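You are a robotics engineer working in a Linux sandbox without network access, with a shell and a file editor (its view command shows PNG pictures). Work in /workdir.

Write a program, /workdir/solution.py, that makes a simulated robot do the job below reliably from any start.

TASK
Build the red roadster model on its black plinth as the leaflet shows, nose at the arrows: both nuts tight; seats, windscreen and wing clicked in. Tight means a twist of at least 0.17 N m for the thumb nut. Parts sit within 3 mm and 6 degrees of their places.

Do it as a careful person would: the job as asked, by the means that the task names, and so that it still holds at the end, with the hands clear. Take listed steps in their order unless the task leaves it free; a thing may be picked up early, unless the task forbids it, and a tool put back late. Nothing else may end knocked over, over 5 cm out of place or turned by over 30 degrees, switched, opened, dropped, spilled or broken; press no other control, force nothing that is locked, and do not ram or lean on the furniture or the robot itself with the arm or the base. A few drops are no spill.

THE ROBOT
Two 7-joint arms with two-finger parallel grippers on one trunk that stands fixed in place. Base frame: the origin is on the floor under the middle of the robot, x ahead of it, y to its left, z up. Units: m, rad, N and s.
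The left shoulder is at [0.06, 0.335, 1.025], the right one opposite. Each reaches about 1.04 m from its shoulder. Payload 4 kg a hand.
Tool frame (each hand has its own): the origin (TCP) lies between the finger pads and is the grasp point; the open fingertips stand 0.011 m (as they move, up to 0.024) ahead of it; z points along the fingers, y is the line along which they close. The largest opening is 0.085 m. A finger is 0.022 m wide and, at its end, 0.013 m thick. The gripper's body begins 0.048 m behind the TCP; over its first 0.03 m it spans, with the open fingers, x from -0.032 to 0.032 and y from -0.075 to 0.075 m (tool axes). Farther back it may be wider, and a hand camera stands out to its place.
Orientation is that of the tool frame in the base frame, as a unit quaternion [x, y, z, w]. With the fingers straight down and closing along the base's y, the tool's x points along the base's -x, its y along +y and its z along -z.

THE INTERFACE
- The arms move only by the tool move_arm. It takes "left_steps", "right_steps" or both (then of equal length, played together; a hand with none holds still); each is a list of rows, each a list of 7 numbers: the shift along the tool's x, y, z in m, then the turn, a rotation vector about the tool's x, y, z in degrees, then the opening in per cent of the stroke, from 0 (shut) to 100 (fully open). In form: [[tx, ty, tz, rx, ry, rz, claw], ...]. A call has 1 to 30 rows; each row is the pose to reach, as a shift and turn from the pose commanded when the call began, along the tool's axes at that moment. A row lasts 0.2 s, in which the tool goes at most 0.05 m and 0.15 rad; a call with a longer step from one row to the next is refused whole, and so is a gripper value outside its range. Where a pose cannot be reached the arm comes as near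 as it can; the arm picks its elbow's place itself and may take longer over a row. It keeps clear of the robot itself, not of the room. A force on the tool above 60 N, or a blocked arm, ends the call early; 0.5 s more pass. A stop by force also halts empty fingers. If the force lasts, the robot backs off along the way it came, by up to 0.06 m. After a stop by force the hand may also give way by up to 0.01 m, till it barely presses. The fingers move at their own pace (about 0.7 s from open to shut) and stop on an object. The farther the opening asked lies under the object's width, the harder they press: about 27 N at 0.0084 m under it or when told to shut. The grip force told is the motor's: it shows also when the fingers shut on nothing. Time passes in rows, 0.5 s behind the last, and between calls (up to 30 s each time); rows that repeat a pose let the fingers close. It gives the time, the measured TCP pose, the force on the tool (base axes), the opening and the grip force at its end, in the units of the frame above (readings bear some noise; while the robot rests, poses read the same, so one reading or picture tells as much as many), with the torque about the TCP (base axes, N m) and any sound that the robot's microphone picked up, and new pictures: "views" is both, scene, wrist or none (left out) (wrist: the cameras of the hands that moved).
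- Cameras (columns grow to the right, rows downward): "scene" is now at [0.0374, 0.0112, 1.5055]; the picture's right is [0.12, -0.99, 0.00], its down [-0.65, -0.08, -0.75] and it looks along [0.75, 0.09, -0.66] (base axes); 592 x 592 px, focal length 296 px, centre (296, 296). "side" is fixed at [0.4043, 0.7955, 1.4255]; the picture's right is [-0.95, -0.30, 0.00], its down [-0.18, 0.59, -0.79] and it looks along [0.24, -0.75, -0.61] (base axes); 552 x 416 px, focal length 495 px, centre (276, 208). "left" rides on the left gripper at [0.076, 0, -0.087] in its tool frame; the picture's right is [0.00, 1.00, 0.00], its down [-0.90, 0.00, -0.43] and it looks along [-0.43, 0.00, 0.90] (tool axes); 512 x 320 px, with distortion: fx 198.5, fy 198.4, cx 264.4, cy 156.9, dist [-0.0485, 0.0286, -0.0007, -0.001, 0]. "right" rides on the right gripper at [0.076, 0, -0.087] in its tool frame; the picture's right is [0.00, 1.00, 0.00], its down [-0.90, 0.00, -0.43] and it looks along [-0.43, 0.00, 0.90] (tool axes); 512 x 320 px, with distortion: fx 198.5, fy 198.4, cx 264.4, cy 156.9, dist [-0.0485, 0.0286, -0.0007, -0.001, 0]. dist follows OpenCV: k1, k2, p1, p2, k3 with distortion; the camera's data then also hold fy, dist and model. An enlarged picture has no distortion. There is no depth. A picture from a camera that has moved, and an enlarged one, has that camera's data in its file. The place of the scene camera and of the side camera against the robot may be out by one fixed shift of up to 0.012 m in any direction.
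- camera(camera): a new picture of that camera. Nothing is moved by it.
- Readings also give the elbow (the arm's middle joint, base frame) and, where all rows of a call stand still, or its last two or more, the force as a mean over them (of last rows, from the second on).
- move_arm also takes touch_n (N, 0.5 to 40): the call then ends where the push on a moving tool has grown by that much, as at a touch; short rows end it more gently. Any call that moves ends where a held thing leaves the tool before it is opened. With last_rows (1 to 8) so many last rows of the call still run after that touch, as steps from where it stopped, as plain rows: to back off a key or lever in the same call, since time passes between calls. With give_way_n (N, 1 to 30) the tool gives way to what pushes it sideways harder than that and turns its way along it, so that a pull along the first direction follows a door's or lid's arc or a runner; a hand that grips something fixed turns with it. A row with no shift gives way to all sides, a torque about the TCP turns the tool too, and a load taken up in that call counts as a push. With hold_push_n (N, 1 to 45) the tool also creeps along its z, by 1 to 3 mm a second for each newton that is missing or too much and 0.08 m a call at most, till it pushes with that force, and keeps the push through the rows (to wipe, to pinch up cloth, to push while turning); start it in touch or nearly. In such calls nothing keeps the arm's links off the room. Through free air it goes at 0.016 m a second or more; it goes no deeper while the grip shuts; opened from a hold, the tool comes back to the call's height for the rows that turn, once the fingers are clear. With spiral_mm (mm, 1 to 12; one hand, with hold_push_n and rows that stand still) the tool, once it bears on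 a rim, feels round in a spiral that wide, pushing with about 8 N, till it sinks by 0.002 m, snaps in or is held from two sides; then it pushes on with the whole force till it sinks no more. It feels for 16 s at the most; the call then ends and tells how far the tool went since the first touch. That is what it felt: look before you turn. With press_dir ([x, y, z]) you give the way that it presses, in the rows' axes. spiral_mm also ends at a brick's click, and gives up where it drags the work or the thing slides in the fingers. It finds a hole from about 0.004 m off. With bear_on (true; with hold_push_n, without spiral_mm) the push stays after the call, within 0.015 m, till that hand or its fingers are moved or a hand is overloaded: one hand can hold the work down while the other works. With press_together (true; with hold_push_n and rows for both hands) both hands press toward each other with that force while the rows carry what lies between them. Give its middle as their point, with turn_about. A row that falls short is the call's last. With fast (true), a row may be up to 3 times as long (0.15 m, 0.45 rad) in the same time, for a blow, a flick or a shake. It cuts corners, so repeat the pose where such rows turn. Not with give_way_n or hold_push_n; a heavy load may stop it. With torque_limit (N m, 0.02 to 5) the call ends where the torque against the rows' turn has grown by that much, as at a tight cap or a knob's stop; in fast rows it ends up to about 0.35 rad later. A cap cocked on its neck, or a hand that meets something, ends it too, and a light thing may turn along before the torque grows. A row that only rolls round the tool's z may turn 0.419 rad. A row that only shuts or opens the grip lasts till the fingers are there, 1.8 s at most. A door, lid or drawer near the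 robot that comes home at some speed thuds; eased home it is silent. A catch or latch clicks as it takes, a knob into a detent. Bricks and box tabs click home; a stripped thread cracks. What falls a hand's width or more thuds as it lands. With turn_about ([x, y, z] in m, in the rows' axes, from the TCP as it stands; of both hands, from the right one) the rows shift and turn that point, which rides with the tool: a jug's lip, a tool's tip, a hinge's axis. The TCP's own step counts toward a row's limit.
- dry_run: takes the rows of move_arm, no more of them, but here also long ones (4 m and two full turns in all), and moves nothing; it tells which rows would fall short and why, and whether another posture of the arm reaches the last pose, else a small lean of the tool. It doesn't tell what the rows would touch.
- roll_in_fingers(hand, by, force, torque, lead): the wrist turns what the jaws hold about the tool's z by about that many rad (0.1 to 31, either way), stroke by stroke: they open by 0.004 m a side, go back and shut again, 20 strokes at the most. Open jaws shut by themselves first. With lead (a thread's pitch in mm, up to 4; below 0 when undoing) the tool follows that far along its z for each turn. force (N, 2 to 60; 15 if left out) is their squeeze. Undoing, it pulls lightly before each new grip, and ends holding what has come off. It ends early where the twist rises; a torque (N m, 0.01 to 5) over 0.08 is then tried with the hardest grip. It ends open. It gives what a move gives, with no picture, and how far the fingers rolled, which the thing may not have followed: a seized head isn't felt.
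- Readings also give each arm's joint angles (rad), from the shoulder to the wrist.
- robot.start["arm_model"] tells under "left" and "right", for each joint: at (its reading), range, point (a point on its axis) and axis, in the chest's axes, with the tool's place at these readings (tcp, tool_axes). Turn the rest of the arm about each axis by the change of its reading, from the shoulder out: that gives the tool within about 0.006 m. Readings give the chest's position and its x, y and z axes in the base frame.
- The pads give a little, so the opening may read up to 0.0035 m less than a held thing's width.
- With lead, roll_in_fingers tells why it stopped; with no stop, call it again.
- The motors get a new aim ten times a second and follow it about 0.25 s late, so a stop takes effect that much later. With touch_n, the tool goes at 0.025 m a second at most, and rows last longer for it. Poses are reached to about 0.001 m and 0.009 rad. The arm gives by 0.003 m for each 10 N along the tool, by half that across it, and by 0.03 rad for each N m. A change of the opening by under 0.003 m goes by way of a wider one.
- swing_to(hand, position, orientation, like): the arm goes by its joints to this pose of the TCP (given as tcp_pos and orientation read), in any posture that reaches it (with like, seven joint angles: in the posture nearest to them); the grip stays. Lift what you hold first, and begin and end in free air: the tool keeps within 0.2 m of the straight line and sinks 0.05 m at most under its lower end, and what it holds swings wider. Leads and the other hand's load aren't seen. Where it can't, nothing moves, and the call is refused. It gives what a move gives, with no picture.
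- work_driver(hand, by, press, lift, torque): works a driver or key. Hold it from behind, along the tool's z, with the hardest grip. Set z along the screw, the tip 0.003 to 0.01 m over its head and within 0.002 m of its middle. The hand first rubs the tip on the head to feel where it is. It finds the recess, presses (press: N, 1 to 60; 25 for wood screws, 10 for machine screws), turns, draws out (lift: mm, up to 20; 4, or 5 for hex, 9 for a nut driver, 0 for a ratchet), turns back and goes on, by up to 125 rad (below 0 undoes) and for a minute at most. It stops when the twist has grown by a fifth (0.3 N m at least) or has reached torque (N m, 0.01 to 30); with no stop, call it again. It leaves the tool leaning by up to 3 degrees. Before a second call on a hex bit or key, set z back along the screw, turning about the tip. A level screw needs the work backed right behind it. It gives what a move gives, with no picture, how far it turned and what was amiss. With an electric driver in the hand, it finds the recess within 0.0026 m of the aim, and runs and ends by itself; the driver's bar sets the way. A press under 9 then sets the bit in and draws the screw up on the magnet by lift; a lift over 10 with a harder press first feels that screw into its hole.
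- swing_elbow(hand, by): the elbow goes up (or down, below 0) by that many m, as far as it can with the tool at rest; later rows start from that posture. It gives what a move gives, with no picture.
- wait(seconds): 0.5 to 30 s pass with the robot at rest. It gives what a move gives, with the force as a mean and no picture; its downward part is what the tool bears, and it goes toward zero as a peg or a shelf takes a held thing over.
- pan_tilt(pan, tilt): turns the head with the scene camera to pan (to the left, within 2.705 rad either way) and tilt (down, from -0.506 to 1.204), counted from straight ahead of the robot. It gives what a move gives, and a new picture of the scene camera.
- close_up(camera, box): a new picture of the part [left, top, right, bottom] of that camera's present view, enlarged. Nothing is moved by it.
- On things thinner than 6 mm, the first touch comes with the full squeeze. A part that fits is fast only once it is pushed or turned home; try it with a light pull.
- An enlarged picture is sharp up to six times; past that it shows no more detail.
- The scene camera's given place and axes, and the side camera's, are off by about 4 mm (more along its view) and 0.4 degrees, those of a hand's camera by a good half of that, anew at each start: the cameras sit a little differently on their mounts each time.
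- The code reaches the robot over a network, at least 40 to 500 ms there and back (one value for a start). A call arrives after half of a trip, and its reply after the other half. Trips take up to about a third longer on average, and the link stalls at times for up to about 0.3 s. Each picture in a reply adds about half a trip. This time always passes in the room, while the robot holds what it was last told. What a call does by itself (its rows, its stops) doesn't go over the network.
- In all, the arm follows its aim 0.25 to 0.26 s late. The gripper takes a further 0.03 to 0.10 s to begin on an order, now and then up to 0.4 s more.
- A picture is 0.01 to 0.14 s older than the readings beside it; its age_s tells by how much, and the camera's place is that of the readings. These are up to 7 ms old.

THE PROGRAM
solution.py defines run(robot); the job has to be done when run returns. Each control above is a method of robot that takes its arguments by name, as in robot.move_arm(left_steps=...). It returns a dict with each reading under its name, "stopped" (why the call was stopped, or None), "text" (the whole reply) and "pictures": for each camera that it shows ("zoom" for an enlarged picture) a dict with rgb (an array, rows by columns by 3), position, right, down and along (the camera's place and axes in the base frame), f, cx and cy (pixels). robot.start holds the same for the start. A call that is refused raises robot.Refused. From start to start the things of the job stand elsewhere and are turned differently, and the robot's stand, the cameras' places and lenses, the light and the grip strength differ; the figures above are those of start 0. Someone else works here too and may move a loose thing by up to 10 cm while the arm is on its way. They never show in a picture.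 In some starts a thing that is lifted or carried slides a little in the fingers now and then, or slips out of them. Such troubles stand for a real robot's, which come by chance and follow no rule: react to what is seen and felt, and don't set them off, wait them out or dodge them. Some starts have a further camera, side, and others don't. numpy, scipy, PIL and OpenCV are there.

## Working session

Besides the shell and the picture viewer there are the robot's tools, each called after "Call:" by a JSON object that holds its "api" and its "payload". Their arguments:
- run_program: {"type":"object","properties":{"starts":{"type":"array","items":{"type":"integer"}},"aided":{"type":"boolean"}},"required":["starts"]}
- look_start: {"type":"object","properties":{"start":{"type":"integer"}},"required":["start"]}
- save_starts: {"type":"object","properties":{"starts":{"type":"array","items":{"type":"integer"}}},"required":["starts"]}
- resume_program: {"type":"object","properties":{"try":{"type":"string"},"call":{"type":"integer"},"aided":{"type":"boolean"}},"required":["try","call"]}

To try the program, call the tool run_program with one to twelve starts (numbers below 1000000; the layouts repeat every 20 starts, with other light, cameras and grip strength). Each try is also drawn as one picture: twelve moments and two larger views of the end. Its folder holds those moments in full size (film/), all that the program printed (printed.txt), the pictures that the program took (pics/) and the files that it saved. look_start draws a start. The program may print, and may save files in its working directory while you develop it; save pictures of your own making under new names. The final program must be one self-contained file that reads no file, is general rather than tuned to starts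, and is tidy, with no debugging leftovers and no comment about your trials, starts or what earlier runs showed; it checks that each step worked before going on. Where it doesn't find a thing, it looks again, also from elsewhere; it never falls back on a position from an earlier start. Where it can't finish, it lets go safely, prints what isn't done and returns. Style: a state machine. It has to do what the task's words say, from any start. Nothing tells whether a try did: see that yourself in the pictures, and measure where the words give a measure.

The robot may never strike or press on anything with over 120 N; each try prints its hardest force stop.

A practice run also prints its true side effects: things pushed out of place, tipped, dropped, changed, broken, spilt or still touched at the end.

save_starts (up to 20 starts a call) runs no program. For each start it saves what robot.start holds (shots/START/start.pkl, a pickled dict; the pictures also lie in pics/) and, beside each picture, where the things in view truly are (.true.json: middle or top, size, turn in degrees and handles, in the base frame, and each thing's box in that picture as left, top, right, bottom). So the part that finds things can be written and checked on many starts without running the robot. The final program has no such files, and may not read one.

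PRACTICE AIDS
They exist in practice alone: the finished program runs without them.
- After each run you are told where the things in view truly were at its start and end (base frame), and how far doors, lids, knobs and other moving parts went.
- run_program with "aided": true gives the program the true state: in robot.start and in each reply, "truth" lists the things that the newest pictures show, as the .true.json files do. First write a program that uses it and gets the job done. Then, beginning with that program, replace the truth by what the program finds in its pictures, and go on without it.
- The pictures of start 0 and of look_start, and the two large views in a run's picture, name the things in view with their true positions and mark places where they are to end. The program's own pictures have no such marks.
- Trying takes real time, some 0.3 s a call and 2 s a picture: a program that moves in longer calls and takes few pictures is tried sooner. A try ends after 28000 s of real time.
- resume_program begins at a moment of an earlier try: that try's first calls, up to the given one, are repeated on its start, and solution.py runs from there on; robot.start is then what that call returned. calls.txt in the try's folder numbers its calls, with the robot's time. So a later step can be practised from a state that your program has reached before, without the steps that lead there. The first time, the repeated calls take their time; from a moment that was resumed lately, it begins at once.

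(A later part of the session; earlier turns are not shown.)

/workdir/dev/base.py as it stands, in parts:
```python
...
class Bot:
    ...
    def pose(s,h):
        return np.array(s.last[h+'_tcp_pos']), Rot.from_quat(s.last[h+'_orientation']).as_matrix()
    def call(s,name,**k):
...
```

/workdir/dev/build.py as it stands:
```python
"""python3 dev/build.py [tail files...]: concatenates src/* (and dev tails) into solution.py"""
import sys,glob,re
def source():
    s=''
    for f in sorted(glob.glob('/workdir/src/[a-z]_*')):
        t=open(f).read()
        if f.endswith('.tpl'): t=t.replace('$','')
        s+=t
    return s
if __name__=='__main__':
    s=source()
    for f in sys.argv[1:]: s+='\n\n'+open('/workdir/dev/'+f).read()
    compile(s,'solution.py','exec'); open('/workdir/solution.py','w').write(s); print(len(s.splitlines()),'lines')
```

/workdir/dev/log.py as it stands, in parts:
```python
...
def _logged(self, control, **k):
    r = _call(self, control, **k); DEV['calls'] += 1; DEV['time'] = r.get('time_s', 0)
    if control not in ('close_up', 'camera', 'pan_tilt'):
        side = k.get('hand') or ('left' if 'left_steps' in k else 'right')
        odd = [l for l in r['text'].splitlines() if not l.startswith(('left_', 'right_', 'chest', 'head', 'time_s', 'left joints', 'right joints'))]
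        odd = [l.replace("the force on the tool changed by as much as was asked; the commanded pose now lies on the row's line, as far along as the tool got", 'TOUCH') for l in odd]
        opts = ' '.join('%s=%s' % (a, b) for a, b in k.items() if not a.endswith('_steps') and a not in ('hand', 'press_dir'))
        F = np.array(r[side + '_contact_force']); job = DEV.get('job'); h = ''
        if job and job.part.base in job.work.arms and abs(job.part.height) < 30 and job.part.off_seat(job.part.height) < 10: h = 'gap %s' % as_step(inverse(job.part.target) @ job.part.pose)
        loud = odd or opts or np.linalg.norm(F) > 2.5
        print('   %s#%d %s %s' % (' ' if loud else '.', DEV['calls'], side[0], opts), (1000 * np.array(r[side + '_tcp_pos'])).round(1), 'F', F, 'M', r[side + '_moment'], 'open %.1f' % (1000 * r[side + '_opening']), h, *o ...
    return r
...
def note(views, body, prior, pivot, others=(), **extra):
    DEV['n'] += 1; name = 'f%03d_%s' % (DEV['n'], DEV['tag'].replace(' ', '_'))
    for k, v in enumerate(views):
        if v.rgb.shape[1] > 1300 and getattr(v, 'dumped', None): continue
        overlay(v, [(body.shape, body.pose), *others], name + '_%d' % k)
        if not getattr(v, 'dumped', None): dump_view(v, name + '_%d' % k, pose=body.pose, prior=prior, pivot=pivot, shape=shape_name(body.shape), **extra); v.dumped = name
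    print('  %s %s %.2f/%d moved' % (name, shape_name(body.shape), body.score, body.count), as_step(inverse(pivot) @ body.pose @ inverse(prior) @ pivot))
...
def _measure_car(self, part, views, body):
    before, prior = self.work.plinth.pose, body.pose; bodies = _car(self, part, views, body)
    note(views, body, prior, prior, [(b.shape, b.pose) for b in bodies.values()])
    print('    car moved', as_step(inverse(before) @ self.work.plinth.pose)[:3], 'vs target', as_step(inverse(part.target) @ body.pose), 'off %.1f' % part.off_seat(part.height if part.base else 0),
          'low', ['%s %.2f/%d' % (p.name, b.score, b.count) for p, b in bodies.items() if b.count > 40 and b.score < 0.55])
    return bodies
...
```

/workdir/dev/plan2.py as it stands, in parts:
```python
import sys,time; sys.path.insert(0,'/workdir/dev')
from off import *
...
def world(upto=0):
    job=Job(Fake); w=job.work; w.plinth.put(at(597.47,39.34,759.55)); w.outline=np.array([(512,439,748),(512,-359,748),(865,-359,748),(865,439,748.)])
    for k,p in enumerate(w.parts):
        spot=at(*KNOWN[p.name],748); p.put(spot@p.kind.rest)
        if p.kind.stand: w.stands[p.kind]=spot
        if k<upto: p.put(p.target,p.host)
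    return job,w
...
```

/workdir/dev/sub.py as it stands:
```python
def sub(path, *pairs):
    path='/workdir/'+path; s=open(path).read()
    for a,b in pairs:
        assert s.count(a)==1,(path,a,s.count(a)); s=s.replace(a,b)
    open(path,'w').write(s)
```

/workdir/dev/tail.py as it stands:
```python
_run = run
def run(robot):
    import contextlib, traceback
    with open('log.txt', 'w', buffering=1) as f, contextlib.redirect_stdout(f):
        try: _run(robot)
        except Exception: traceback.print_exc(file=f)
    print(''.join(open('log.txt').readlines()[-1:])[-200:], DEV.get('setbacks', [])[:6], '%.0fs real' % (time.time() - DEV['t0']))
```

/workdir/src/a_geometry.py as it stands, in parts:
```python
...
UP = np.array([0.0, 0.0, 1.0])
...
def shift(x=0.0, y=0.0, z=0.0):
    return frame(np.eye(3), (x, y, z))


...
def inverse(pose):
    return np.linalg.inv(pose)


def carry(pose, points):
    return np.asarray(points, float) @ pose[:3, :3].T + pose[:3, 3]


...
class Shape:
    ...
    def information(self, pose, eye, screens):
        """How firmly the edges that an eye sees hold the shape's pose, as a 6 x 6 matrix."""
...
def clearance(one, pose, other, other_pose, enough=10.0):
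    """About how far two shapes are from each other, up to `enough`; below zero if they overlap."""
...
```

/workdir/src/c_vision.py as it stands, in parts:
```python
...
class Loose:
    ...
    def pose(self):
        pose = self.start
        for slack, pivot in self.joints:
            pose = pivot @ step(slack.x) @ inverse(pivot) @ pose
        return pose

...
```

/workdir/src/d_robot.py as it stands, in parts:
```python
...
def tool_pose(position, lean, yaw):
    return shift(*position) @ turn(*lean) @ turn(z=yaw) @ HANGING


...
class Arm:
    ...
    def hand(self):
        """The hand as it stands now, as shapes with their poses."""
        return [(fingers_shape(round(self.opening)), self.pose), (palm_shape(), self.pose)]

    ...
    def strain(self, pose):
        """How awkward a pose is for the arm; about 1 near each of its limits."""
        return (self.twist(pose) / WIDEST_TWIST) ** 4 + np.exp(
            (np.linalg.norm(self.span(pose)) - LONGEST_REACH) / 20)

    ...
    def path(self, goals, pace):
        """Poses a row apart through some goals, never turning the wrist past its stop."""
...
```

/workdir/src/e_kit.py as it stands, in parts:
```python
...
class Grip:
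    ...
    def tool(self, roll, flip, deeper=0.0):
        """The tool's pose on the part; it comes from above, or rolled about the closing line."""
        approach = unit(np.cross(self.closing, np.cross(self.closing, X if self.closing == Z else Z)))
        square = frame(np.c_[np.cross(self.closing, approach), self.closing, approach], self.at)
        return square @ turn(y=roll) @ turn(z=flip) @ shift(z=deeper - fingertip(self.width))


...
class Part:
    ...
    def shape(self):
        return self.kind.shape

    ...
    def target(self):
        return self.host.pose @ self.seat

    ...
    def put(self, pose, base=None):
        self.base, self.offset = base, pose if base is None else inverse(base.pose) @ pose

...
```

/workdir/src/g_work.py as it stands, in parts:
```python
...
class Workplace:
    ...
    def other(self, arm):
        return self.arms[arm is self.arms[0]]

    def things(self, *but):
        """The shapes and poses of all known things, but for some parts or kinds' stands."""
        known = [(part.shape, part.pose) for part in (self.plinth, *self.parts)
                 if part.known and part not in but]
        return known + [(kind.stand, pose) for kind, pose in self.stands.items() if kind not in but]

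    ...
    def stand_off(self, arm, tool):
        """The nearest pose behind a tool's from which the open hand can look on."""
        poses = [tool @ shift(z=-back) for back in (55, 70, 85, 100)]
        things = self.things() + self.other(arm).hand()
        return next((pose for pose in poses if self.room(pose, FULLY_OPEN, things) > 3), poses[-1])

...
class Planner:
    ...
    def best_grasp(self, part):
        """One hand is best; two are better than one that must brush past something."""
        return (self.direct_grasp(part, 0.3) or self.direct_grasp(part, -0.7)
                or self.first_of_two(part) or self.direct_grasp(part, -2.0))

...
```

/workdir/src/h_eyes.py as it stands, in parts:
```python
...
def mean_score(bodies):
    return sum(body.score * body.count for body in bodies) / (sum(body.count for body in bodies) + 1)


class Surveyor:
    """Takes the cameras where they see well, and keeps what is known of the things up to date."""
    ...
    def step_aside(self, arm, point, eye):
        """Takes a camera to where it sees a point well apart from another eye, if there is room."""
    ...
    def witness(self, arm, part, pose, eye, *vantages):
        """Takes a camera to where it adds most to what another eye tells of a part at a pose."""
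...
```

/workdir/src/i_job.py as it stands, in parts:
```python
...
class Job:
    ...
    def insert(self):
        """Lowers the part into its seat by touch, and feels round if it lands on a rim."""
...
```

```bash
cd /workdir && cat dev/off.py && cat > /tmp/t7.py <<'EOF'
import sys; sys.path.insert(0,'/workdir/dev')
from plan2 import *
def setarm(w,arm,tool,opening=85):
    r=w.link.readings
    r[arm.name+'_tcp_pos']=tool[:3,3]/1000; r[arm.name+'_orientation']=Rotation.from_matrix(tool[:3,:3]).as_quat(); r[arm.name+'_opening']=opening/1000; arm.order=tool
def park(w,arm): setarm(w,arm,tool_pose(arm.shoulder + (400, arm.side * 130, 0), (0, 0, 0), -arm.side * 80))
def sig(info):
    c=np.linalg.inv(info+1e-3*np.eye(6)); return np.sqrt(np.diag(c)).round(2)
for k in range(16):
    job,w=world(k); p=w.parts[k]
    for a in w.arms: park(w,a)
    g=job.plan.best_grasp(p); arm=w.other(g.arm); hold=g.arm
    w.travel=lambda a,t: setarm(w,a,t)
    if p.kind.stand:
        so=w.stand_off(hold,p.pose@g.entry); eye=(so@hold.camera.eye)[:3,3]; t0=time.time()
        ok=job.eyes.witness(hold,p,p.pose,eye,overhead_vantages)
        e2=hold.camera.pose[:3,3]
        print('   approach',ok,'eye1',carry(inverse(p.pose),eye).round(),'eye2',carry(inverse(p.pose),e2).round(),'%.1fs'%(time.time()-t0),sig(p.shape.information(p.pose,eye,[])+p.shape.information(p.pose,e2,[])))
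    hs=np.arange(p.depth+12,120,3); h=next(h for h in hs if all(clearance(p.shape,p.target@shift(*p.berth,h),*t)>=10 for t in w.things(p)))
    tool=p.target@shift(*p.berth,h+4)@inverse(g.hold)
    setarm(w,hold,tool,g.grip.width); p.put(tool@g.hold,hold)
    t0=time.time(); ok=job.eyes.witness(arm,p,p.pose,hold.camera.pose[:3,3],side_vantages); dt=time.time()-t0
    e1,e2=hold.camera.pose[:3,3],arm.camera.pose[:3,3]
    scr=w.things(p)+hold.hand()
    gap=min(clearance(a,pa,b,pb,200) for a,pa in arm.hand() for b,pb in hold.hand())
    print(p.name,hold.name,ok,'eye1',(e1-p.centre).round(),'eye2',(e2-p.centre).round(),'gap %.0f'%gap,'strain %.2f'%arm.strain(arm.pose),'%.1fs'%dt,
          sig(p.shape.information(p.pose,e1,scr[:-1])+p.shape.information(p.pose,e2,scr)), 'at seat',sig(p.shape.information(p.target,e1-(h+4)*UP,w.things(p))+p.shape.information(p.target,e2,w.things(p))))
job,w=world(16); w.travel=lambda a,t: setarm(w,a,t); eye=None
for a in w.arms: park(w,a)
for arm in w.arms:
    park(w,w.other(arm)); t0=time.time()
    print(job.eyes.step_aside(arm,w.plinth.centre+100*UP,eye),(arm.camera.pose[:3,3]-w.plinth.centre).round(),'%.1fs'%(time.time()-t0)); eye=arm.camera.pose[:3,3]
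EOF
python3 /tmp/t7.py
```

```text
"""offline helpers: the program's namespace, and views dumped by log.py"""
import sys,pickle,glob,numpy as np,cv2
sys.path.insert(0,'/workdir/dev'); import build
exec(compile(build.source(),'sol','exec'),globals())
np.set_printoptions(precision=2,suppress=True,linewidth=200)
PL,PARTS=roadster(); SHAPES={p.kind.name:p.shape for p in (PL,*PARTS)}; SHAPES.update({p.kind.name+' stand':p.kind.stand for p in PARTS if p.kind.stand})
KINDS={p.kind.name:p.kind for p in (PL,*PARTS)}
def shp(n): return SHAPES[n] if n in SHAPES else palm_shape() if n=='palm' else fingers_shape(round(n))
def loadv(f):
    d=pickle.load(open(f,'rb')); g=d['given']; m=Slack(*[2.5]*3,*[0.3]*3); m.x=as_step(d['mount'])
    v=View(dict(rgb=cv2.imdecode(d['png'],1),f=d['f'],cx=d['centre'][0]+.5,cy=d['centre'][1]+.5,right=g[:3,0],down=g[:3,1],along=g[:3,2],position=g[:3,3]/1000),m)
    v.screens=[(shp(n),p) for n,p in d['screens']]; return v,d
def overlay(view, items, name):
    im = np.ascontiguousarray(np.clip(view.rgb, 0, 255).astype(np.uint8))
    for k, (shape, pose) in enumerate(items):
        e = view.edges(shape, pose)
        if not len(e.index): continue
        for p, r in zip(view.project(carry(pose, e.points)), e.rim):
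            cv2.circle(im, tuple(int(round(a * 16)) for a in p), 8, ((0, 255, 0) if r else (0, 200, 255)) if k == 0 else (255, 0, 255), -1, cv2.LINE_AA, 4)
    cv2.imwrite(name, im[..., ::-1])
floor pan left True eye1 [  0.  -6. 114.] eye2 [ 137. -237.  146.] gap 109 strain 0.02 1.4s [0.05 0.03 0.05 0.41 0.16 0.11] at seat [0.05 0.03 0.06 0.45 0.18 0.1 ]
front wheel set left True eye1 [-54. -75. 116.] eye2 [ 137. -237.  146.] gap 68 strain 0.02 0.4s [0.09 0.06 0.09 0.22 6.62 0.21] at seat [0.09 0.06 0.1  0.23 6.18 0.21]
rear wheel set left True eye1 [-54. -75. 116.] eye2 [ 137. -237.  146.] gap 68 strain 0.02 0.4s [0.09 0.06 0.09 0.22 6.55 0.21] at seat [0.09 0.05 0.1  0.24 6.4  0.21]
dashboard right True eye1 [ 80.   5. 131.] eye2 [-194.  194.  146.] gap 73 strain 0.14 0.6s [0.09 0.14 0.11 0.38 0.46 0.19] at seat [0.11 0.13 0.12 0.41 0.56 0.17]
centre console right True eye1 [ -1.  73. 107.] eye2 [-237.  137.  146.] gap 67 strain 0.58 0.4s [0.12 0.11 0.14 0.56 0.32 0.23] at seat [0.21 0.18 0.21 1.22 0.47 0.45]
left seat right True eye1 [ -1.  66. 109.] eye2 [-194.  194.  146.] gap 65 strain 0.21 0.5s [0.17 0.1  0.17 0.31 0.43 0.46] at seat [0.15 0.09 0.17 0.28 0.49 0.42]
right seat right True eye1 [ -1.  66. 109.] eye2 [-194.  194.  146.] gap 69 strain 0.14 0.9s [0.17 0.1  0.17 0.31 0.43 0.46] at seat [0.14 0.09 0.2  0.29 0.41 0.44]
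bonnet left True eye1 [  0. -82.  96.] eye2 [-137. -237.  146.] gap 69 strain 0.10 0.8s [0.09 0.07 0.1  0.43 0.26 0.24] at seat [0.15 0.07 0.13 0.5  0.35 0.26]
rear deck left True eye1 [  0. -68.  97.] eye2 [-137. -237.  146.] gap 68 strain 0.01 1.2s [0.1  0.06 0.09 0.41 0.22 0.18] at seat [0.1  0.05 0.1  0.41 0.25 0.17]
front nut right True eye1 [ 65.  39. 108.] eye2 [137. 237. 146.] gap 64 strain 0.04 0.5s [0.16 0.16 0.21 0.4  0.39 2.6 ] at seat [0.15 0.16 0.21 0.37 0.35 2.36]
rear nut right True eye1 [ 65.  39. 108.] eye2 [137. 237. 146.] gap 64 strain 0.02 0.5s [0.16 0.16 0.21 0.4  0.39 2.6 ] at seat [0.15 0.16 0.22 0.37 0.36 2.41]
left flank left True eye1 [  2. -78. 102.] eye2 [ 215. -215.  162.] gap 75 strain 0.70 0.8s [0.09 0.07 0.08 1.01 0.25 0.22] at seat [0.12 0.07 0.1  1.44 0.33 0.2 ]
right flank right True eye1 [ -3.  63. 108.] eye2 [-194.  194.  146.] gap 66 strain 0.11 1.4s [0.09 0.07 0.08 0.95 0.25 0.23] at seat [0.11 0.06 0.09 1.15 0.31 0.18]
   approach True eye1 [-83. -76. 160.] eye2 [ 79. 105. 218.] 0.8s [0.04 0.09 0.08 0.25 0.25 0.15]
windscreen right True eye1 [ 76. -66.  94.] eye2 [137. 237. 146.] gap 126 strain 0.03 1.6s [0.07 0.11 0.07 0.24 0.39 0.23] at seat [0.06 0.12 0.07 0.25 0.31 0.21]
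   approach True eye1 [  1. -76. 155.] eye2 [-107.  120.  179.] 0.8s [0.11 0.09 0.12 0.31 0.9  0.18]
wing right True eye1 [ 76.   1. 113.] eye2 [-71. 264. 146.] gap 65 strain 0.01 1.1s [0.14 0.09 0.1  0.26 1.09 0.2 ] at seat [0.13 0.09 0.1  0.29 1.06 0.2 ]
   approach True eye1 [  0. -37. 159.] eye2 [144.  71. 175.] 0.8s [0.09 0.09 0.16 0.34 0.25 0.17]
roll hoop left True eye1 [ 42.   1. 121.] eye2 [ 137. -237.  146.] gap 72 strain 0.02 0.6s [0.13 0.14 0.13 0.39 0.33 0.26] at seat [0.26 0.17 0.16 0.8  0.82 0.24]
True [  0.   0. 350.] 0.5s
True [-155.  -41.  292.] 0.4s
```

```bash
cd /workdir && cat dev/sub.py && python3 - <<'EOF'
import sys; sys.path.insert(0,'/workdir/dev')
from sub import sub
sub('dev/log.py',("'low', ['%s","'mean %.2f' % mean_score(bodies.values()), 'low', ['%s"))
s=open('dev/log.py').read()
s+='''_fitcar = Surveyor.fit_car
def _fit_car(self, views, part=None, *fits):
    bodies = _fitcar(self, views, part, *fits)
    if part is None:
        b = list(bodies.values()); note(views, b[0], b[0].start, b[0].start, [(x.shape, x.pose) for x in b[1:]])
        print('    whole car', ['%s %.2f/%d' % (p.name, b.score, b.count) for p, b in bodies.items()])
    elif mean_score(bodies.values()) < 0.45: print('    LOW car mean %.2f' % mean_score(bodies.values()))
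    return bodies
Surveyor.fit_car = _fit_car
_best = Surveyor.take_best
def _take_best(self, arm, tools, gain):
    ok = _best(self, arm, tools, gain)
    if not ok: print('    NO VANTAGE for', arm.name)
    return ok
Surveyor.take_best = _take_best
'''
open('dev/log.py','w').write(s)
EOF
python3 dev/build.py log.py tail.py; df -h /workdir | tail -1; du -sh runs
```

```text
def sub(path, *pairs):
    path='/workdir/'+path; s=open(path).read()
    for a,b in pairs:
        assert s.count(a)==1,(path,a,s.count(a)); s=s.replace(a,b)
    open(path,'w').write(s)
2431 lines
/dev/vda        252G  2.8G   79G   4% /
1.3G	runs
```

Call:
{"api": "run_program", "payload": {"starts": [108,109,110,111,112,113,114,115,116,117,118,119]}}

```text
start 108: the program ran to its end; ended at 1688 s after 613 calls; force stops 0; side effects: none; picture: runs/017_start108/film.png
truly, at the start (base frame, m): model floor pan middle [0.743, 0.04, 0.764], turned -90.0 degrees; model wheel set middle [0.606, 0.394, 0.77], turned -90.0 degrees; model wheel set middle [0.766, 0.394, 0.77], turned -90.0 degrees; model centre console middle [0.629, -0.21, 0.761], turned -90.0 degrees; model dashboard middle [0.733, -0.176, 0.769], turned -90.0 degrees; model bonnet middle [0.563, 0.29, 0.763], turned -90.0 degrees; model rear deck middle [0.656, 0.29, 0.763], turned -90.0 degrees; left model flank middle [0.836, 0.208, 0.773], turned -90.0 degrees; right model flank middle [0.838, -0.128, 0.773], turned -90.0 degrees; model roll hoop middle [0.746, 0.29, 0.768], turned -90.0 degrees; model seat middle [0.559, -0.185, 0.774], turned -90.0 degrees; model seat middle [0.559, -0.253, 0.774], turned -90.0 degrees; thumb nut middle [0.556, -0.32, 0.753], turned -90.0 degrees; thumb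 nut middle [0.618, -0.32, 0.753], turned -90.0 degrees; model windscreen middle [0.733, -0.246, 0.766], turned -90.0 degrees; model rear wing middle [0.733, -0.315, 0.765], turned -90.0 degrees
truly, at the end (base frame, m): model floor pan middle [0.595, 0.041, 0.782], turned -90.0 degrees; model wheel set middle [0.595, 0.133, 0.782], turned -90.0 degrees; model wheel set middle [0.596, -0.048, 0.782], turned -90.0 degrees; model centre console middle [0.595, 0.033, 0.783], turned -91.0 degrees; model dashboard middle [0.595, 0.064, 0.791], turned -90.0 degrees; model bonnet middle [0.595, 0.131, 0.806], turned -90.0 degrees; model rear deck middle [0.595, -0.052, 0.806], turned -90.0 degrees; left model flank middle [0.549, 0.04, 0.795], turned -90.0 degrees; right model flank middle [0.642, 0.041, 0.795], turned -90.0 degrees; model roll hoop middle [0.595, -0.006, 0.821], turned -90.0 degrees; model seat middle [0.619, 0.021, 0.797], turned -90.0 degrees; model seat middle [0.571, 0.021, 0.797], turned -90.0 degrees; thumb nut middle [0.595, -0.027, 0.826], turned -91.0 degrees; thumb nut middle [0.595, 0.107, 0.826], turned -95.0 degrees; model windscreen middle [0.595, 0.061, 0.822], turned -90.0 degrees; model rear wing middle [0.595, -0.086, 0.822], turned -90.0 degrees
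The roadster is built.
 ["front nut/approach: it isn't where it was"] 3248s real

start 109: the program ran to its end; ended at 1833 s after 616 calls; force stops 0; side effects: none; picture: runs/017_start109/film.png
truly, at the start (base frame, m): model floor pan middle [0.743, 0.04, 0.764], turned -90.0 degrees; model wheel set middle [0.606, 0.394, 0.77], turned -90.0 degrees; model wheel set middle [0.766, 0.394, 0.77], turned -90.0 degrees; model centre console middle [0.629, -0.21, 0.761], turned -90.0 degrees; model dashboard middle [0.733, -0.176, 0.769], turned -90.0 degrees; model bonnet middle [0.563, 0.29, 0.763], turned -90.0 degrees; model rear deck middle [0.656, 0.29, 0.763], turned -90.0 degrees; left model flank middle [0.836, 0.208, 0.773], turned -90.0 degrees; right model flank middle [0.838, -0.128, 0.773], turned -90.0 degrees; model roll hoop middle [0.746, 0.29, 0.768], turned -90.0 degrees; model seat middle [0.559, -0.185, 0.774], turned -90.0 degrees; model seat middle [0.559, -0.253, 0.774], turned -90.0 degrees; thumb nut middle [0.556, -0.32, 0.753], turned -90.0 degrees; thumb nut middle [0.618, -0.32, 0.753], turned -90.0 degrees; model windscreen middle [0.733, -0.246, 0.766], turned -90.0 degrees; model rear wing middle [0.733, -0.315, 0.765], turned -90.0 degrees
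truly, at the end (base frame, m): model floor pan middle [0.597, 0.041, 0.782], turned -90.0 degrees; model wheel set middle [0.597, 0.133, 0.782], turned 90.0 degrees; model wheel set middle [0.597, -0.047, 0.782], turned -91.0 degrees; model centre console middle [0.597, 0.034, 0.783], turned -91.0 degrees; model dashboard middle [0.597, 0.065, 0.791], turned -90.0 degrees; model bonnet middle [0.598, 0.131, 0.806], turned -91.0 degrees; model rear deck middle [0.596, -0.052, 0.806], turned -90.0 degrees; left model flank middle [0.551, 0.042, 0.795], turned -90.0 degrees; right model flank middle [0.644, 0.041, 0.795], turned -90.0 degrees; model roll hoop middle [0.597, -0.006, 0.821], turned -90.0 degrees; model seat middle [0.621, 0.022, 0.797], turned -90.0 degrees; model seat middle [0.573, 0.022, 0.797], turned -91.0 degrees; thumb nut middle [0.597, -0.026, 0.826], turned -78.0 degrees; thumb nut middle [0.597, 0.108, 0.826], turned -75.0 degrees; model windscreen middle [0.597, 0.061, 0.822], turned -90.0 degrees; model rear wing middle [0.596, -0.086, 0.822], turned -90.0 degrees
The roadster is built.
 ["front wheel set/pick: the fingers don't hold it"] 3226s real

start 110: the program ran to its end; ended at 1605 s after 595 calls; force stops 0; side effects: none; picture: runs/017_start110/film.png
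truly, at the start (base frame, m): model floor pan middle [0.743, 0.04, 0.764], turned -90.0 degrees; model wheel set middle [0.606, 0.394, 0.77], turned -90.0 degrees; model wheel set middle [0.766, 0.394, 0.77], turned -90.0 degrees; model centre console middle [0.629, -0.21, 0.761], turned -90.0 degrees; model dashboard middle [0.733, -0.176, 0.769], turned -90.0 degrees; model bonnet middle [0.563, 0.29, 0.763], turned -90.0 degrees; model rear deck middle [0.656, 0.29, 0.763], turned -90.0 degrees; left model flank middle [0.836, 0.208, 0.773], turned -90.0 degrees; right model flank middle [0.838, -0.128, 0.773], turned -90.0 degrees; model roll hoop middle [0.746, 0.29, 0.768], turned -90.0 degrees; model seat middle [0.559, -0.185, 0.774], turned -90.0 degrees; model seat middle [0.559, -0.253, 0.774], turned -90.0 degrees; thumb nut middle [0.556, -0.32, 0.753], turned -90.0 degrees; thumb nut middle [0.618, -0.32, 0.753], turned -90.0 degrees; model windscreen middle [0.733, -0.246, 0.766], turned -90.0 degrees; model rear wing middle [0.733, -0.315, 0.765], turned -90.0 degrees
truly, at the end (base frame, m): model floor pan middle [0.597, 0.04, 0.782], turned -90.0 degrees; model wheel set middle [0.598, 0.132, 0.782], turned -90.0 degrees; model wheel set middle [0.598, -0.048, 0.782], turned -90.0 degrees; model centre console middle [0.598, 0.033, 0.783], turned -90.0 degrees; model dashboard middle [0.598, 0.064, 0.791], turned -90.0 degrees; model bonnet middle [0.597, 0.13, 0.806], turned -90.0 degrees; model rear deck middle [0.597, -0.052, 0.806], turned -90.0 degrees; left model flank middle [0.55, 0.04, 0.795], turned -90.0 degrees; right model flank middle [0.645, 0.041, 0.795], turned -90.0 degrees; model roll hoop middle [0.598, -0.007, 0.821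], turned -90.0 degrees; model seat middle [0.573, 0.021, 0.797], turned -90.0 degrees; model seat middle [0.621, 0.021, 0.797], turned -90.0 degrees; thumb nut middle [0.597, -0.027, 0.826], turned -93.0 degrees; thumb nut middle [0.597, 0.107, 0.826], turned -91.0 degrees; model windscreen middle [0.598, 0.061, 0.822], turned -90.0 degrees; model rear wing middle [0.597, -0.086, 0.822], turned -90.0 degrees
The roadster is built.
 [] 3173s real

start 111: the program ran to its end; ended at 1747 s after 650 calls; force stops 0; side effects: none; picture: runs/017_start111/film.png
truly, at the start (base frame, m): model floor pan middle [0.743, 0.04, 0.764], turned -90.0 degrees; model wheel set middle [0.606, 0.394, 0.77], turned -90.0 degrees; model wheel set middle [0.766, 0.394, 0.77], turned -90.0 degrees; model centre console middle [0.629, -0.21, 0.761], turned -90.0 degrees; model dashboard middle [0.733, -0.176, 0.769], turned -90.0 degrees; model bonnet middle [0.563, 0.29, 0.763], turned -90.0 degrees; model rear deck middle [0.656, 0.29, 0.763], turned -90.0 degrees; left model flank middle [0.836, 0.208, 0.773], turned -90.0 degrees; right model flank middle [0.838, -0.128, 0.773], turned -90.0 degrees; model roll hoop middle [0.746, 0.29, 0.768], turned -90.0 degrees; model seat middle [0.559, -0.185, 0.774], turned -90.0 degrees; model seat middle [0.559, -0.253, 0.774], turned -90.0 degrees; thumb nut middle [0.556, -0.32, 0.753], turned -90.0 degrees; thumb nut middle [0.618, -0.32, 0.753], turned -90.0 degrees; model windscreen middle [0.733, -0.246, 0.766], turned -90.0 degrees; model rear wing middle [0.733, -0.315, 0.765], turned -90.0 degrees
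truly, at the end (base frame, m): model floor pan middle [0.598, 0.039, 0.782], turned -90.0 degrees; model wheel set middle [0.599, 0.131, 0.782], turned -90.0 degrees; model wheel set middle [0.598, -0.049, 0.782], turned -90.0 degrees; model centre console middle [0.598, 0.032, 0.783], turned -91.0 degrees; model dashboard middle [0.599, 0.063, 0.791], turned -90.0 degrees; model bonnet middle [0.598, 0.129, 0.806], turned -90.0 degrees; model rear deck middle [0.598, -0.054, 0.806], turned -90.0 degrees; left model flank middle [0.551, 0.039, 0.795], turned -90.0 degrees; right model flank middle [0.645, 0.039, 0.795], turned -90.0 degrees; model roll hoop middle [0.598, -0.008, 0.821], turned -90.0 degrees; model seat middle [0.622, 0.02, 0.797], turned -90.0 degrees; model seat middle [0.574, 0.02, 0.797], turned -90.0 degrees; thumb nut middle [0.598, -0.027, 0.826], turned -77.0 degrees; thumb nut middle [0.598, 0.107, 0.826], turned -76.0 degrees; model windscreen middle [0.598, 0.06, 0.822], turned -90.0 degrees; model rear wing middle [0.598, -0.088, 0.822], turned -90.0 degrees
The roadster is built.
 ["windscreen/pick: the fingers don't get to it", "roll hoop/check: it isn't in its seat"] 3266s real

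start 112: the program ran to its end; ended at 1949 s after 701 calls; force stops 0; side effects: none; picture: runs/017_start112/film.png
truly, at the start (base frame, m): model floor pan middle [0.743, 0.04, 0.764], turned -90.0 degrees; model wheel set middle [0.606, 0.394, 0.77], turned -90.0 degrees; model wheel set middle [0.766, 0.394, 0.77], turned -90.0 degrees; model centre console middle [0.629, -0.21, 0.761], turned -90.0 degrees; model dashboard middle [0.733, -0.176, 0.769], turned -90.0 degrees; model bonnet middle [0.563, 0.29, 0.763], turned -90.0 degrees; model rear deck middle [0.656, 0.29, 0.763], turned -90.0 degrees; left model flank middle [0.836, 0.208, 0.773], turned -90.0 degrees; right model flank middle [0.838, -0.128, 0.773], turned -90.0 degrees; model roll hoop middle [0.746, 0.29, 0.768], turned -90.0 degrees; model seat middle [0.559, -0.185, 0.774], turned -90.0 degrees; model seat middle [0.559, -0.253, 0.774], turned -90.0 degrees; thumb nut middle [0.556, -0.32, 0.753], turned -90.0 degrees; thumb nut middle [0.618, -0.32, 0.753], turned -90.0 degrees; model windscreen middle [0.733, -0.246, 0.766], turned -90.0 degrees; model rear wing middle [0.733, -0.315, 0.765], turned -90.0 degrees
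truly, at the end (base frame, m): model floor pan middle [0.597, 0.041, 0.782], turned -90.0 degrees; model wheel set middle [0.597, -0.048, 0.782], turned -91.0 degrees; model wheel set middle [0.598, 0.132, 0.782], turned -90.0 degrees; model centre console middle [0.597, 0.033, 0.783], turned -91.0 degrees; model dashboard middle [0.597, 0.064, 0.791], turned -91.0 degrees; model bonnet middle [0.598, 0.13, 0.806], turned -91.0 degrees; model rear deck middle [0.596, -0.053, 0.806], turned -90.0 degrees; left model flank middle [0.55, 0.041, 0.795], turned -90.0 degrees; right model flank middle [0.644, 0.04, 0.795], turned -90.0 degrees; model roll hoop middle [0.597, -0.006, 0.821], turned 90.0 degrees; model seat middle [0.573, 0.021, 0.797], turned -91.0 degrees; model seat middle [0.621, 0.021, 0.797], turned -90.0 degrees; thumb nut middle [0.597, -0.027, 0.826], turned -79.0 degrees; thumb nut middle [0.597, 0.107, 0.826], turned -75.0 degrees; model windscreen middle [0.597, 0.061, 0.822], turned -90.0 degrees; model rear wing middle [0.596, -0.087, 0.822], turned -90.0 degrees
The roadster is built.
 ["right flank/check: it isn't in its seat", "windscreen/pick: the fingers don't get to it", 'roll hoop/bring: it has left the fingers'] 3490s real

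start 113: the program ran to its end; ended at 1597 s after 603 calls; force stops 0; side effects: none; picture: runs/017_start113/film.png
truly, at the start (base frame, m): model floor pan middle [0.743, 0.04, 0.764], turned -90.0 degrees; model wheel set middle [0.606, 0.394, 0.77], turned -90.0 degrees; model wheel set middle [0.766, 0.394, 0.77], turned -90.0 degrees; model centre console middle [0.629, -0.21, 0.761], turned -90.0 degrees; model dashboard middle [0.733, -0.176, 0.769], turned -90.0 degrees; model bonnet middle [0.563, 0.29, 0.763], turned -90.0 degrees; model rear deck middle [0.656, 0.29, 0.763], turned -90.0 degrees; left model flank middle [0.836, 0.208, 0.773], turned -90.0 degrees; right model flank middle [0.838, -0.128, 0.773], turned -90.0 degrees; model roll hoop middle [0.746, 0.29, 0.768], turned -90.0 degrees; model seat middle [0.559, -0.185, 0.774], turned -90.0 degrees; model seat middle [0.559, -0.253, 0.774], turned -90.0 degrees; thumb nut middle [0.556, -0.32, 0.753], turned -90.0 degrees; thumb nut middle [0.618, -0.32, 0.753], turned -90.0 degrees; model windscreen middle [0.733, -0.246, 0.766], turned -90.0 degrees; model rear wing middle [0.733, -0.315, 0.765], turned -90.0 degrees
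truly, at the end (base frame, m): model floor pan middle [0.598, 0.038, 0.782], turned -90.0 degrees; model wheel set middle [0.598, 0.13, 0.782], turned -90.0 degrees; model wheel set middle [0.599, -0.05, 0.782], turned -90.0 degrees; model centre console middle [0.598, 0.03, 0.783], turned -90.0 degrees; model dashboard middle [0.598, 0.062, 0.791], turned -90.0 degrees; model bonnet middle [0.598, 0.128, 0.806], turned -90.0 degrees; model rear deck middle [0.598, -0.055, 0.806], turned -90.0 degrees; left model flank middle [0.551, 0.037, 0.795], turned -90.0 degrees; right model flank middle [0.644, 0.039, 0.795], turned -90.0 degrees; model roll hoop middle [0.597, -0.009, 0.821], turned -90.0 degrees; model seat middle [0.574, 0.018, 0.797], turned -90.0 degrees; model seat middle [0.622, 0.019, 0.797], turned -89.0 degrees; thumb nut middle [0.597, -0.029, 0.826], turned -80.0 degrees; thumb nut middle [0.597, 0.105, 0.826], turned -76.0 degrees; model windscreen middle [0.598, 0.058, 0.822], turned -90.0 degrees; model rear wing middle [0.598, -0.089, 0.822], turned -90.0 degrees
The roadster is built.
 [] 3083s real

start 114: the program ran to its end; ended at 1681 s after 648 calls; force stops 0; side effects: none; picture: runs/017_start114/film.png
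truly, at the start (base frame, m): model floor pan middle [0.743, 0.04, 0.764], turned -90.0 degrees; model wheel set middle [0.606, 0.394, 0.77], turned -90.0 degrees; model wheel set middle [0.766, 0.394, 0.77], turned -90.0 degrees; model centre console middle [0.629, -0.21, 0.761], turned -90.0 degrees; model dashboard middle [0.733, -0.176, 0.769], turned -90.0 degrees; model bonnet middle [0.563, 0.29, 0.763], turned -90.0 degrees; model rear deck middle [0.656, 0.29, 0.763], turned -90.0 degrees; left model flank middle [0.836, 0.208, 0.773], turned -90.0 degrees; right model flank middle [0.838, -0.128, 0.773], turned -90.0 degrees; model roll hoop middle [0.746, 0.29, 0.768], turned -90.0 degrees; model seat middle [0.559, -0.185, 0.774], turned -90.0 degrees; model seat middle [0.559, -0.253, 0.774], turned -90.0 degrees; thumb nut middle [0.556, -0.32, 0.753], turned -90.0 degrees; thumb nut middle [0.618, -0.32, 0.753], turned -90.0 degrees; model windscreen middle [0.733, -0.246, 0.766], turned -90.0 degrees; model rear wing middle [0.733, -0.315, 0.765], turned -90.0 degrees
truly, at the end (base frame, m): model floor pan middle [0.595, 0.04, 0.782], turned -90.0 degrees; model wheel set middle [0.595, 0.132, 0.782], turned -90.0 degrees; model wheel set middle [0.595, -0.048, 0.782], turned -90.0 degrees; model centre console middle [0.594, 0.033, 0.783], turned -90.0 degrees; model dashboard middle [0.595, 0.064, 0.791], turned -90.0 degrees; model bonnet middle [0.595, 0.13, 0.806], turned -90.0 degrees; model rear deck middle [0.594, -0.052, 0.806], turned -90.0 degrees; left model flank middle [0.548, 0.041, 0.795], turned -90.0 degrees; right model flank middle [0.642, 0.04, 0.795], turned -90.0 degrees; model roll hoop middle [0.595, -0.007, 0.821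], turned -90.0 degrees; model seat middle [0.619, 0.021, 0.797], turned -90.0 degrees; model seat middle [0.571, 0.021, 0.797], turned -90.0 degrees; thumb nut middle [0.595, -0.027, 0.826], turned -77.0 degrees; thumb nut middle [0.595, 0.107, 0.826], turned -75.0 degrees; model windscreen middle [0.595, 0.06, 0.822], turned -90.0 degrees; model rear wing middle [0.594, -0.086, 0.822], turned -90.0 degrees
The roadster is built.
 ['rear wheel set/bring: it has left the fingers', "bonnet/approach: it isn't where it was"] 3261s real

start 115: the program ran to its end; ended at 1626 s after 635 calls; force stops 0; side effects: none; picture: runs/017_start115/film.png
truly, at the start (base frame, m): model floor pan middle [0.743, 0.04, 0.764], turned -90.0 degrees; model wheel set middle [0.606, 0.394, 0.77], turned -90.0 degrees; model wheel set middle [0.766, 0.394, 0.77], turned -90.0 degrees; model centre console middle [0.629, -0.21, 0.761], turned -90.0 degrees; model dashboard middle [0.733, -0.176, 0.769], turned -90.0 degrees; model bonnet middle [0.563, 0.29, 0.763], turned -90.0 degrees; model rear deck middle [0.656, 0.29, 0.763], turned -90.0 degrees; left model flank middle [0.836, 0.208, 0.773], turned -90.0 degrees; right model flank middle [0.838, -0.128, 0.773], turned -90.0 degrees; model roll hoop middle [0.746, 0.29, 0.768], turned -90.0 degrees; model seat middle [0.559, -0.185, 0.774], turned -90.0 degrees; model seat middle [0.559, -0.253, 0.774], turned -90.0 degrees; thumb nut middle [0.556, -0.32, 0.753], turned -90.0 degrees; thumb nut middle [0.618, -0.32, 0.753], turned -90.0 degrees; model windscreen middle [0.733, -0.246, 0.766], turned -90.0 degrees; model rear wing middle [0.733, -0.315, 0.765], turned -90.0 degrees
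truly, at the end (base frame, m): model floor pan middle [0.597, 0.039, 0.782], turned -90.0 degrees; model wheel set middle [0.598, 0.131, 0.782], turned -90.0 degrees; model wheel set middle [0.597, -0.049, 0.782], turned -90.0 degrees; model centre console middle [0.598, 0.032, 0.783], turned -90.0 degrees; model dashboard middle [0.598, 0.063, 0.791], turned -90.0 degrees; model bonnet middle [0.597, 0.129, 0.806], turned -90.0 degrees; model rear deck middle [0.597, -0.054, 0.806], turned -90.0 degrees; left model flank middle [0.55, 0.039, 0.795], turned -90.0 degrees; right model flank middle [0.644, 0.039, 0.795], turned -90.0 degrees; model roll hoop middle [0.596, -0.009, 0.821], turned -90.0 degrees; model seat middle [0.621, 0.02, 0.797], turned -90.0 degrees; model seat middle [0.573, 0.02, 0.797], turned -90.0 degrees; thumb nut middle [0.597, -0.028, 0.826], turned -78.0 degrees; thumb nut middle [0.597, 0.106, 0.826], turned -76.0 degrees; model windscreen middle [0.598, 0.059, 0.822], turned -90.0 degrees; model rear wing middle [0.597, -0.088, 0.822], turned -90.0 degrees
The roadster is built.
 ['bonnet/bring: it has left the fingers'] 3116s real

start 116: the program ran to its end; ended at 970 s after 442 calls; force stops 0; side effects: none; picture: runs/017_start116/film.png
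truly, at the start (base frame, m): model floor pan middle [0.743, 0.04, 0.764], turned -90.0 degrees; model wheel set middle [0.606, 0.394, 0.77], turned -90.0 degrees; model wheel set middle [0.766, 0.394, 0.77], turned -90.0 degrees; model centre console middle [0.629, -0.21, 0.761], turned -90.0 degrees; model dashboard middle [0.733, -0.176, 0.769], turned -90.0 degrees; model bonnet middle [0.563, 0.29, 0.763], turned -90.0 degrees; model rear deck middle [0.656, 0.29, 0.763], turned -90.0 degrees; left model flank middle [0.836, 0.208, 0.773], turned -90.0 degrees; right model flank middle [0.838, -0.128, 0.773], turned -90.0 degrees; model roll hoop middle [0.746, 0.29, 0.768], turned -90.0 degrees; model seat middle [0.559, -0.185, 0.774], turned -90.0 degrees; model seat middle [0.559, -0.253, 0.774], turned -90.0 degrees; thumb nut middle [0.556, -0.32, 0.753], turned -90.0 degrees; thumb nut middle [0.618, -0.32, 0.753], turned -90.0 degrees; model windscreen middle [0.733, -0.246, 0.766], turned -90.0 degrees; model rear wing middle [0.733, -0.315, 0.765], turned -90.0 degrees
truly, at the end (base frame, m): model floor pan middle [0.732, 0.39, 0.783], turned -89.0 degrees; model wheel set middle [0.733, 0.304, 0.8], turned -90.0 degrees; model wheel set middle [0.731, 0.481, 0.766], turned -89.0 degrees; model centre console middle [0.732, 0.383, 0.786], turned -90.0 degrees; model dashboard middle [0.732, 0.415, 0.788], turned -89.0 degrees; model bonnet middle [0.563, 0.29, 0.763], turned -90.0 degrees; model rear deck middle [0.656, 0.29, 0.763], turned -90.0 degrees; left model flank middle [0.836, 0.208, 0.773], turned -90.0 degrees; right model flank middle [0.838, -0.128, 0.773], turned -90.0 degrees; model roll hoop middle [0.746, 0.288, 0.768],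 turned -90.0 degrees; model seat middle [0.817, 0.402, 0.762], turned -79.0 degrees; model seat middle [0.805, 0.384, 0.771], turned -78.0 degrees; thumb nut middle [0.556, -0.32, 0.753], turned -90.0 degrees; thumb nut middle [0.618, -0.32, 0.753], turned -90.0 degrees; model windscreen middle [0.733, -0.246, 0.766], turned -90.0 degrees; model rear wing middle [0.733, -0.315, 0.765], turned -90.0 degrees
Not done: right seat, bonnet, rear deck, front nut, rear nut, left flank, right flank, windscreen, wing, roll hoop
 ['floor pan/bring: it has left the fingers', "right seat/check: it isn't in its seat", "right seat/bring: the car isn't where it was", "right seat/click: it doesn't click in", "right seat/bring: the car isn't where it was", "right seat/bring: the car isn't where it was"] 2137s real

start 117: the program ran to its end; ended at 1671 s after 654 calls; force stops 0; side effects: none; picture: runs/017_start117/film.png
truly, at the start (base frame, m): model floor pan middle [0.743, 0.04, 0.764], turned -90.0 degrees; model wheel set middle [0.606, 0.394, 0.77], turned -90.0 degrees; model wheel set middle [0.766, 0.394, 0.77], turned -90.0 degrees; model centre console middle [0.629, -0.21, 0.761], turned -90.0 degrees; model dashboard middle [0.733, -0.176, 0.769], turned -90.0 degrees; model bonnet middle [0.563, 0.29, 0.763], turned -90.0 degrees; model rear deck middle [0.656, 0.29, 0.763], turned -90.0 degrees; left model flank middle [0.836, 0.208, 0.773], turned -90.0 degrees; right model flank middle [0.838, -0.128, 0.773], turned -90.0 degrees; model roll hoop middle [0.746, 0.29, 0.768], turned -90.0 degrees; model seat middle [0.559, -0.185, 0.774], turned -90.0 degrees; model seat middle [0.559, -0.253, 0.774], turned -90.0 degrees; thumb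 nut middle [0.556, -0.32, 0.753], turned -90.0 degrees; thumb nut middle [0.618, -0.32, 0.753], turned -90.0 degrees; model windscreen middle [0.733, -0.246, 0.766], turned -90.0 degrees; model rear wing middle [0.733, -0.315, 0.765], turned -90.0 degrees
truly, at the end (base frame, m): model floor pan middle [0.597, 0.041, 0.782], turned -90.0 degrees; model wheel set middle [0.597, 0.133, 0.782], turned -89.0 degrees; model wheel set middle [0.598, -0.047, 0.782], turned -90.0 degrees; model centre console middle [0.597, 0.033, 0.783], turned -90.0 degrees; model dashboard middle [0.598, 0.064, 0.791], turned -90.0 degrees; model bonnet middle [0.597, 0.13, 0.806], turned -90.0 degrees; model rear deck middle [0.598, -0.052, 0.806], turned -90.0 degrees; left model flank middle [0.551, 0.041, 0.795], turned -90.0 degrees; right model flank middle [0.644, 0.041, 0.795], turned -90.0 degrees; model roll hoop middle [0.597, -0.007, 0.821], turned -89.0 degrees; model seat middle [0.573, 0.021, 0.797], turned -90.0 degrees; model seat middle [0.622, 0.022, 0.797], turned -90.0 degrees; thumb nut middle [0.597, -0.026, 0.826], turned -74.0 degrees; thumb nut middle [0.597, 0.108, 0.826], turned -70.0 degrees; model windscreen middle [0.598, 0.061, 0.822], turned -90.0 degrees; model rear wing middle [0.598, -0.086, 0.822], turned -89.0 degrees
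The roadster is built.
 ["floor pan/approach: it isn't where it was", 'right flank/pick: it has left the fingers'] 3237s real

start 118: the program ran to its end; ended at 1651 s after 616 calls; force stops 0; side effects: none; picture: runs/017_start118/film.png
truly, at the start (base frame, m): model floor pan middle [0.743, 0.04, 0.764], turned -90.0 degrees; model wheel set middle [0.606, 0.394, 0.77], turned -90.0 degrees; model wheel set middle [0.766, 0.394, 0.77], turned -90.0 degrees; model centre console middle [0.629, -0.21, 0.761], turned -90.0 degrees; model dashboard middle [0.733, -0.176, 0.769], turned -90.0 degrees; model bonnet middle [0.563, 0.29, 0.763], turned -90.0 degrees; model rear deck middle [0.656, 0.29, 0.763], turned -90.0 degrees; left model flank middle [0.836, 0.208, 0.773], turned -90.0 degrees; right model flank middle [0.838, -0.128, 0.773], turned -90.0 degrees; model roll hoop middle [0.746, 0.29, 0.768], turned -90.0 degrees; model seat middle [0.559, -0.185, 0.774], turned -90.0 degrees; model seat middle [0.559, -0.253, 0.774], turned -90.0 degrees; thumb nut middle [0.556, -0.32, 0.753], turned -90.0 degrees; thumb nut middle [0.618, -0.32, 0.753], turned -90.0 degrees; model windscreen middle [0.733, -0.246, 0.766], turned -90.0 degrees; model rear wing middle [0.733, -0.315, 0.765], turned -90.0 degrees
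truly, at the end (base frame, m): model floor pan middle [0.598, 0.04, 0.782], turned -90.0 degrees; model wheel set middle [0.598, 0.132, 0.782], turned -90.0 degrees; model wheel set middle [0.598, -0.048, 0.782], turned -90.0 degrees; model centre console middle [0.598, 0.033, 0.783], turned -90.0 degrees; model dashboard middle [0.598, 0.064, 0.791], turned -90.0 degrees; model bonnet middle [0.597, 0.13, 0.806], turned -90.0 degrees; model rear deck middle [0.598, -0.053, 0.806], turned -90.0 degrees; left model flank middle [0.551, 0.04, 0.795], turned -90.0 degrees; right model flank middle [0.645, 0.04, 0.795], turned -90.0 degrees; model roll hoop middle [0.598, -0.007, 0.821], turned -89.0 degrees; model seat middle [0.574, 0.021, 0.797], turned -90.0 degrees; model seat middle [0.622, 0.021, 0.797], turned -90.0 degrees; thumb nut middle [0.597, -0.026, 0.826], turned -78.0 degrees; thumb nut middle [0.597, 0.108, 0.826], turned -74.0 degrees; model windscreen middle [0.598, 0.06, 0.822], turned -90.0 degrees; model rear wing middle [0.598, -0.087, 0.822], turned -90.0 degrees
The roadster is built.
 ['dashboard/pick: it has left the fingers'] 3097s real

start 119: the program ran to its end; ended at 1594 s after 615 calls; force stops 0; side effects: none; picture: runs/017_start119/film.png
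truly, at the start (base frame, m): model floor pan middle [0.743, 0.04, 0.764], turned -90.0 degrees; model wheel set middle [0.606, 0.394, 0.77], turned -90.0 degrees; model wheel set middle [0.766, 0.394, 0.77], turned -90.0 degrees; model centre console middle [0.629, -0.21, 0.761], turned -90.0 degrees; model dashboard middle [0.733, -0.176, 0.769], turned -90.0 degrees; model bonnet middle [0.563, 0.29, 0.763], turned -90.0 degrees; model rear deck middle [0.656, 0.29, 0.763], turned -90.0 degrees; left model flank middle [0.836, 0.208, 0.773], turned -90.0 degrees; right model flank middle [0.838, -0.128, 0.773], turned -90.0 degrees; model roll hoop middle [0.746, 0.29, 0.768], turned -90.0 degrees; model seat middle [0.559, -0.185, 0.774], turned -90.0 degrees; model seat middle [0.559, -0.253, 0.774], turned -90.0 degrees; thumb nut middle [0.556, -0.32, 0.753], turned -90.0 degrees; thumb nut middle [0.618, -0.32, 0.753], turned -90.0 degrees; model windscreen middle [0.733, -0.246, 0.766], turned -90.0 degrees; model rear wing middle [0.733, -0.315, 0.765], turned -90.0 degrees
truly, at the end (base frame, m): model floor pan middle [0.597, 0.04, 0.782], turned -90.0 degrees; model wheel set middle [0.597, 0.132, 0.782], turned -90.0 degrees; model wheel set middle [0.596, -0.048, 0.782], turned -90.0 degrees; model centre console middle [0.597, 0.033, 0.783], turned -91.0 degrees; model dashboard middle [0.597, 0.064, 0.791], turned -90.0 degrees; model bonnet middle [0.598, 0.13, 0.806], turned -90.0 degrees; model rear deck middle [0.596, -0.053, 0.806], turned -90.0 degrees; left model flank middle [0.55, 0.04, 0.795], turned -90.0 degrees; right model flank middle [0.644, 0.04, 0.795], turned -90.0 degrees; model roll hoop middle [0.596, -0.007, 0.821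], turned -90.0 degrees; model seat middle [0.621, 0.021, 0.797], turned -90.0 degrees; model seat middle [0.573, 0.021, 0.797], turned -91.0 degrees; thumb nut middle [0.597, 0.107, 0.826], turned -76.0 degrees; thumb nut middle [0.597, -0.027, 0.826], turned -78.0 degrees; model windscreen middle [0.597, 0.06, 0.822], turned -90.0 degrees; model rear wing middle [0.596, -0.087, 0.822], turned -90.0 degrees
The roadster is built.
 ["windscreen/pick: the fingers don't get to it"] 3087s real
```

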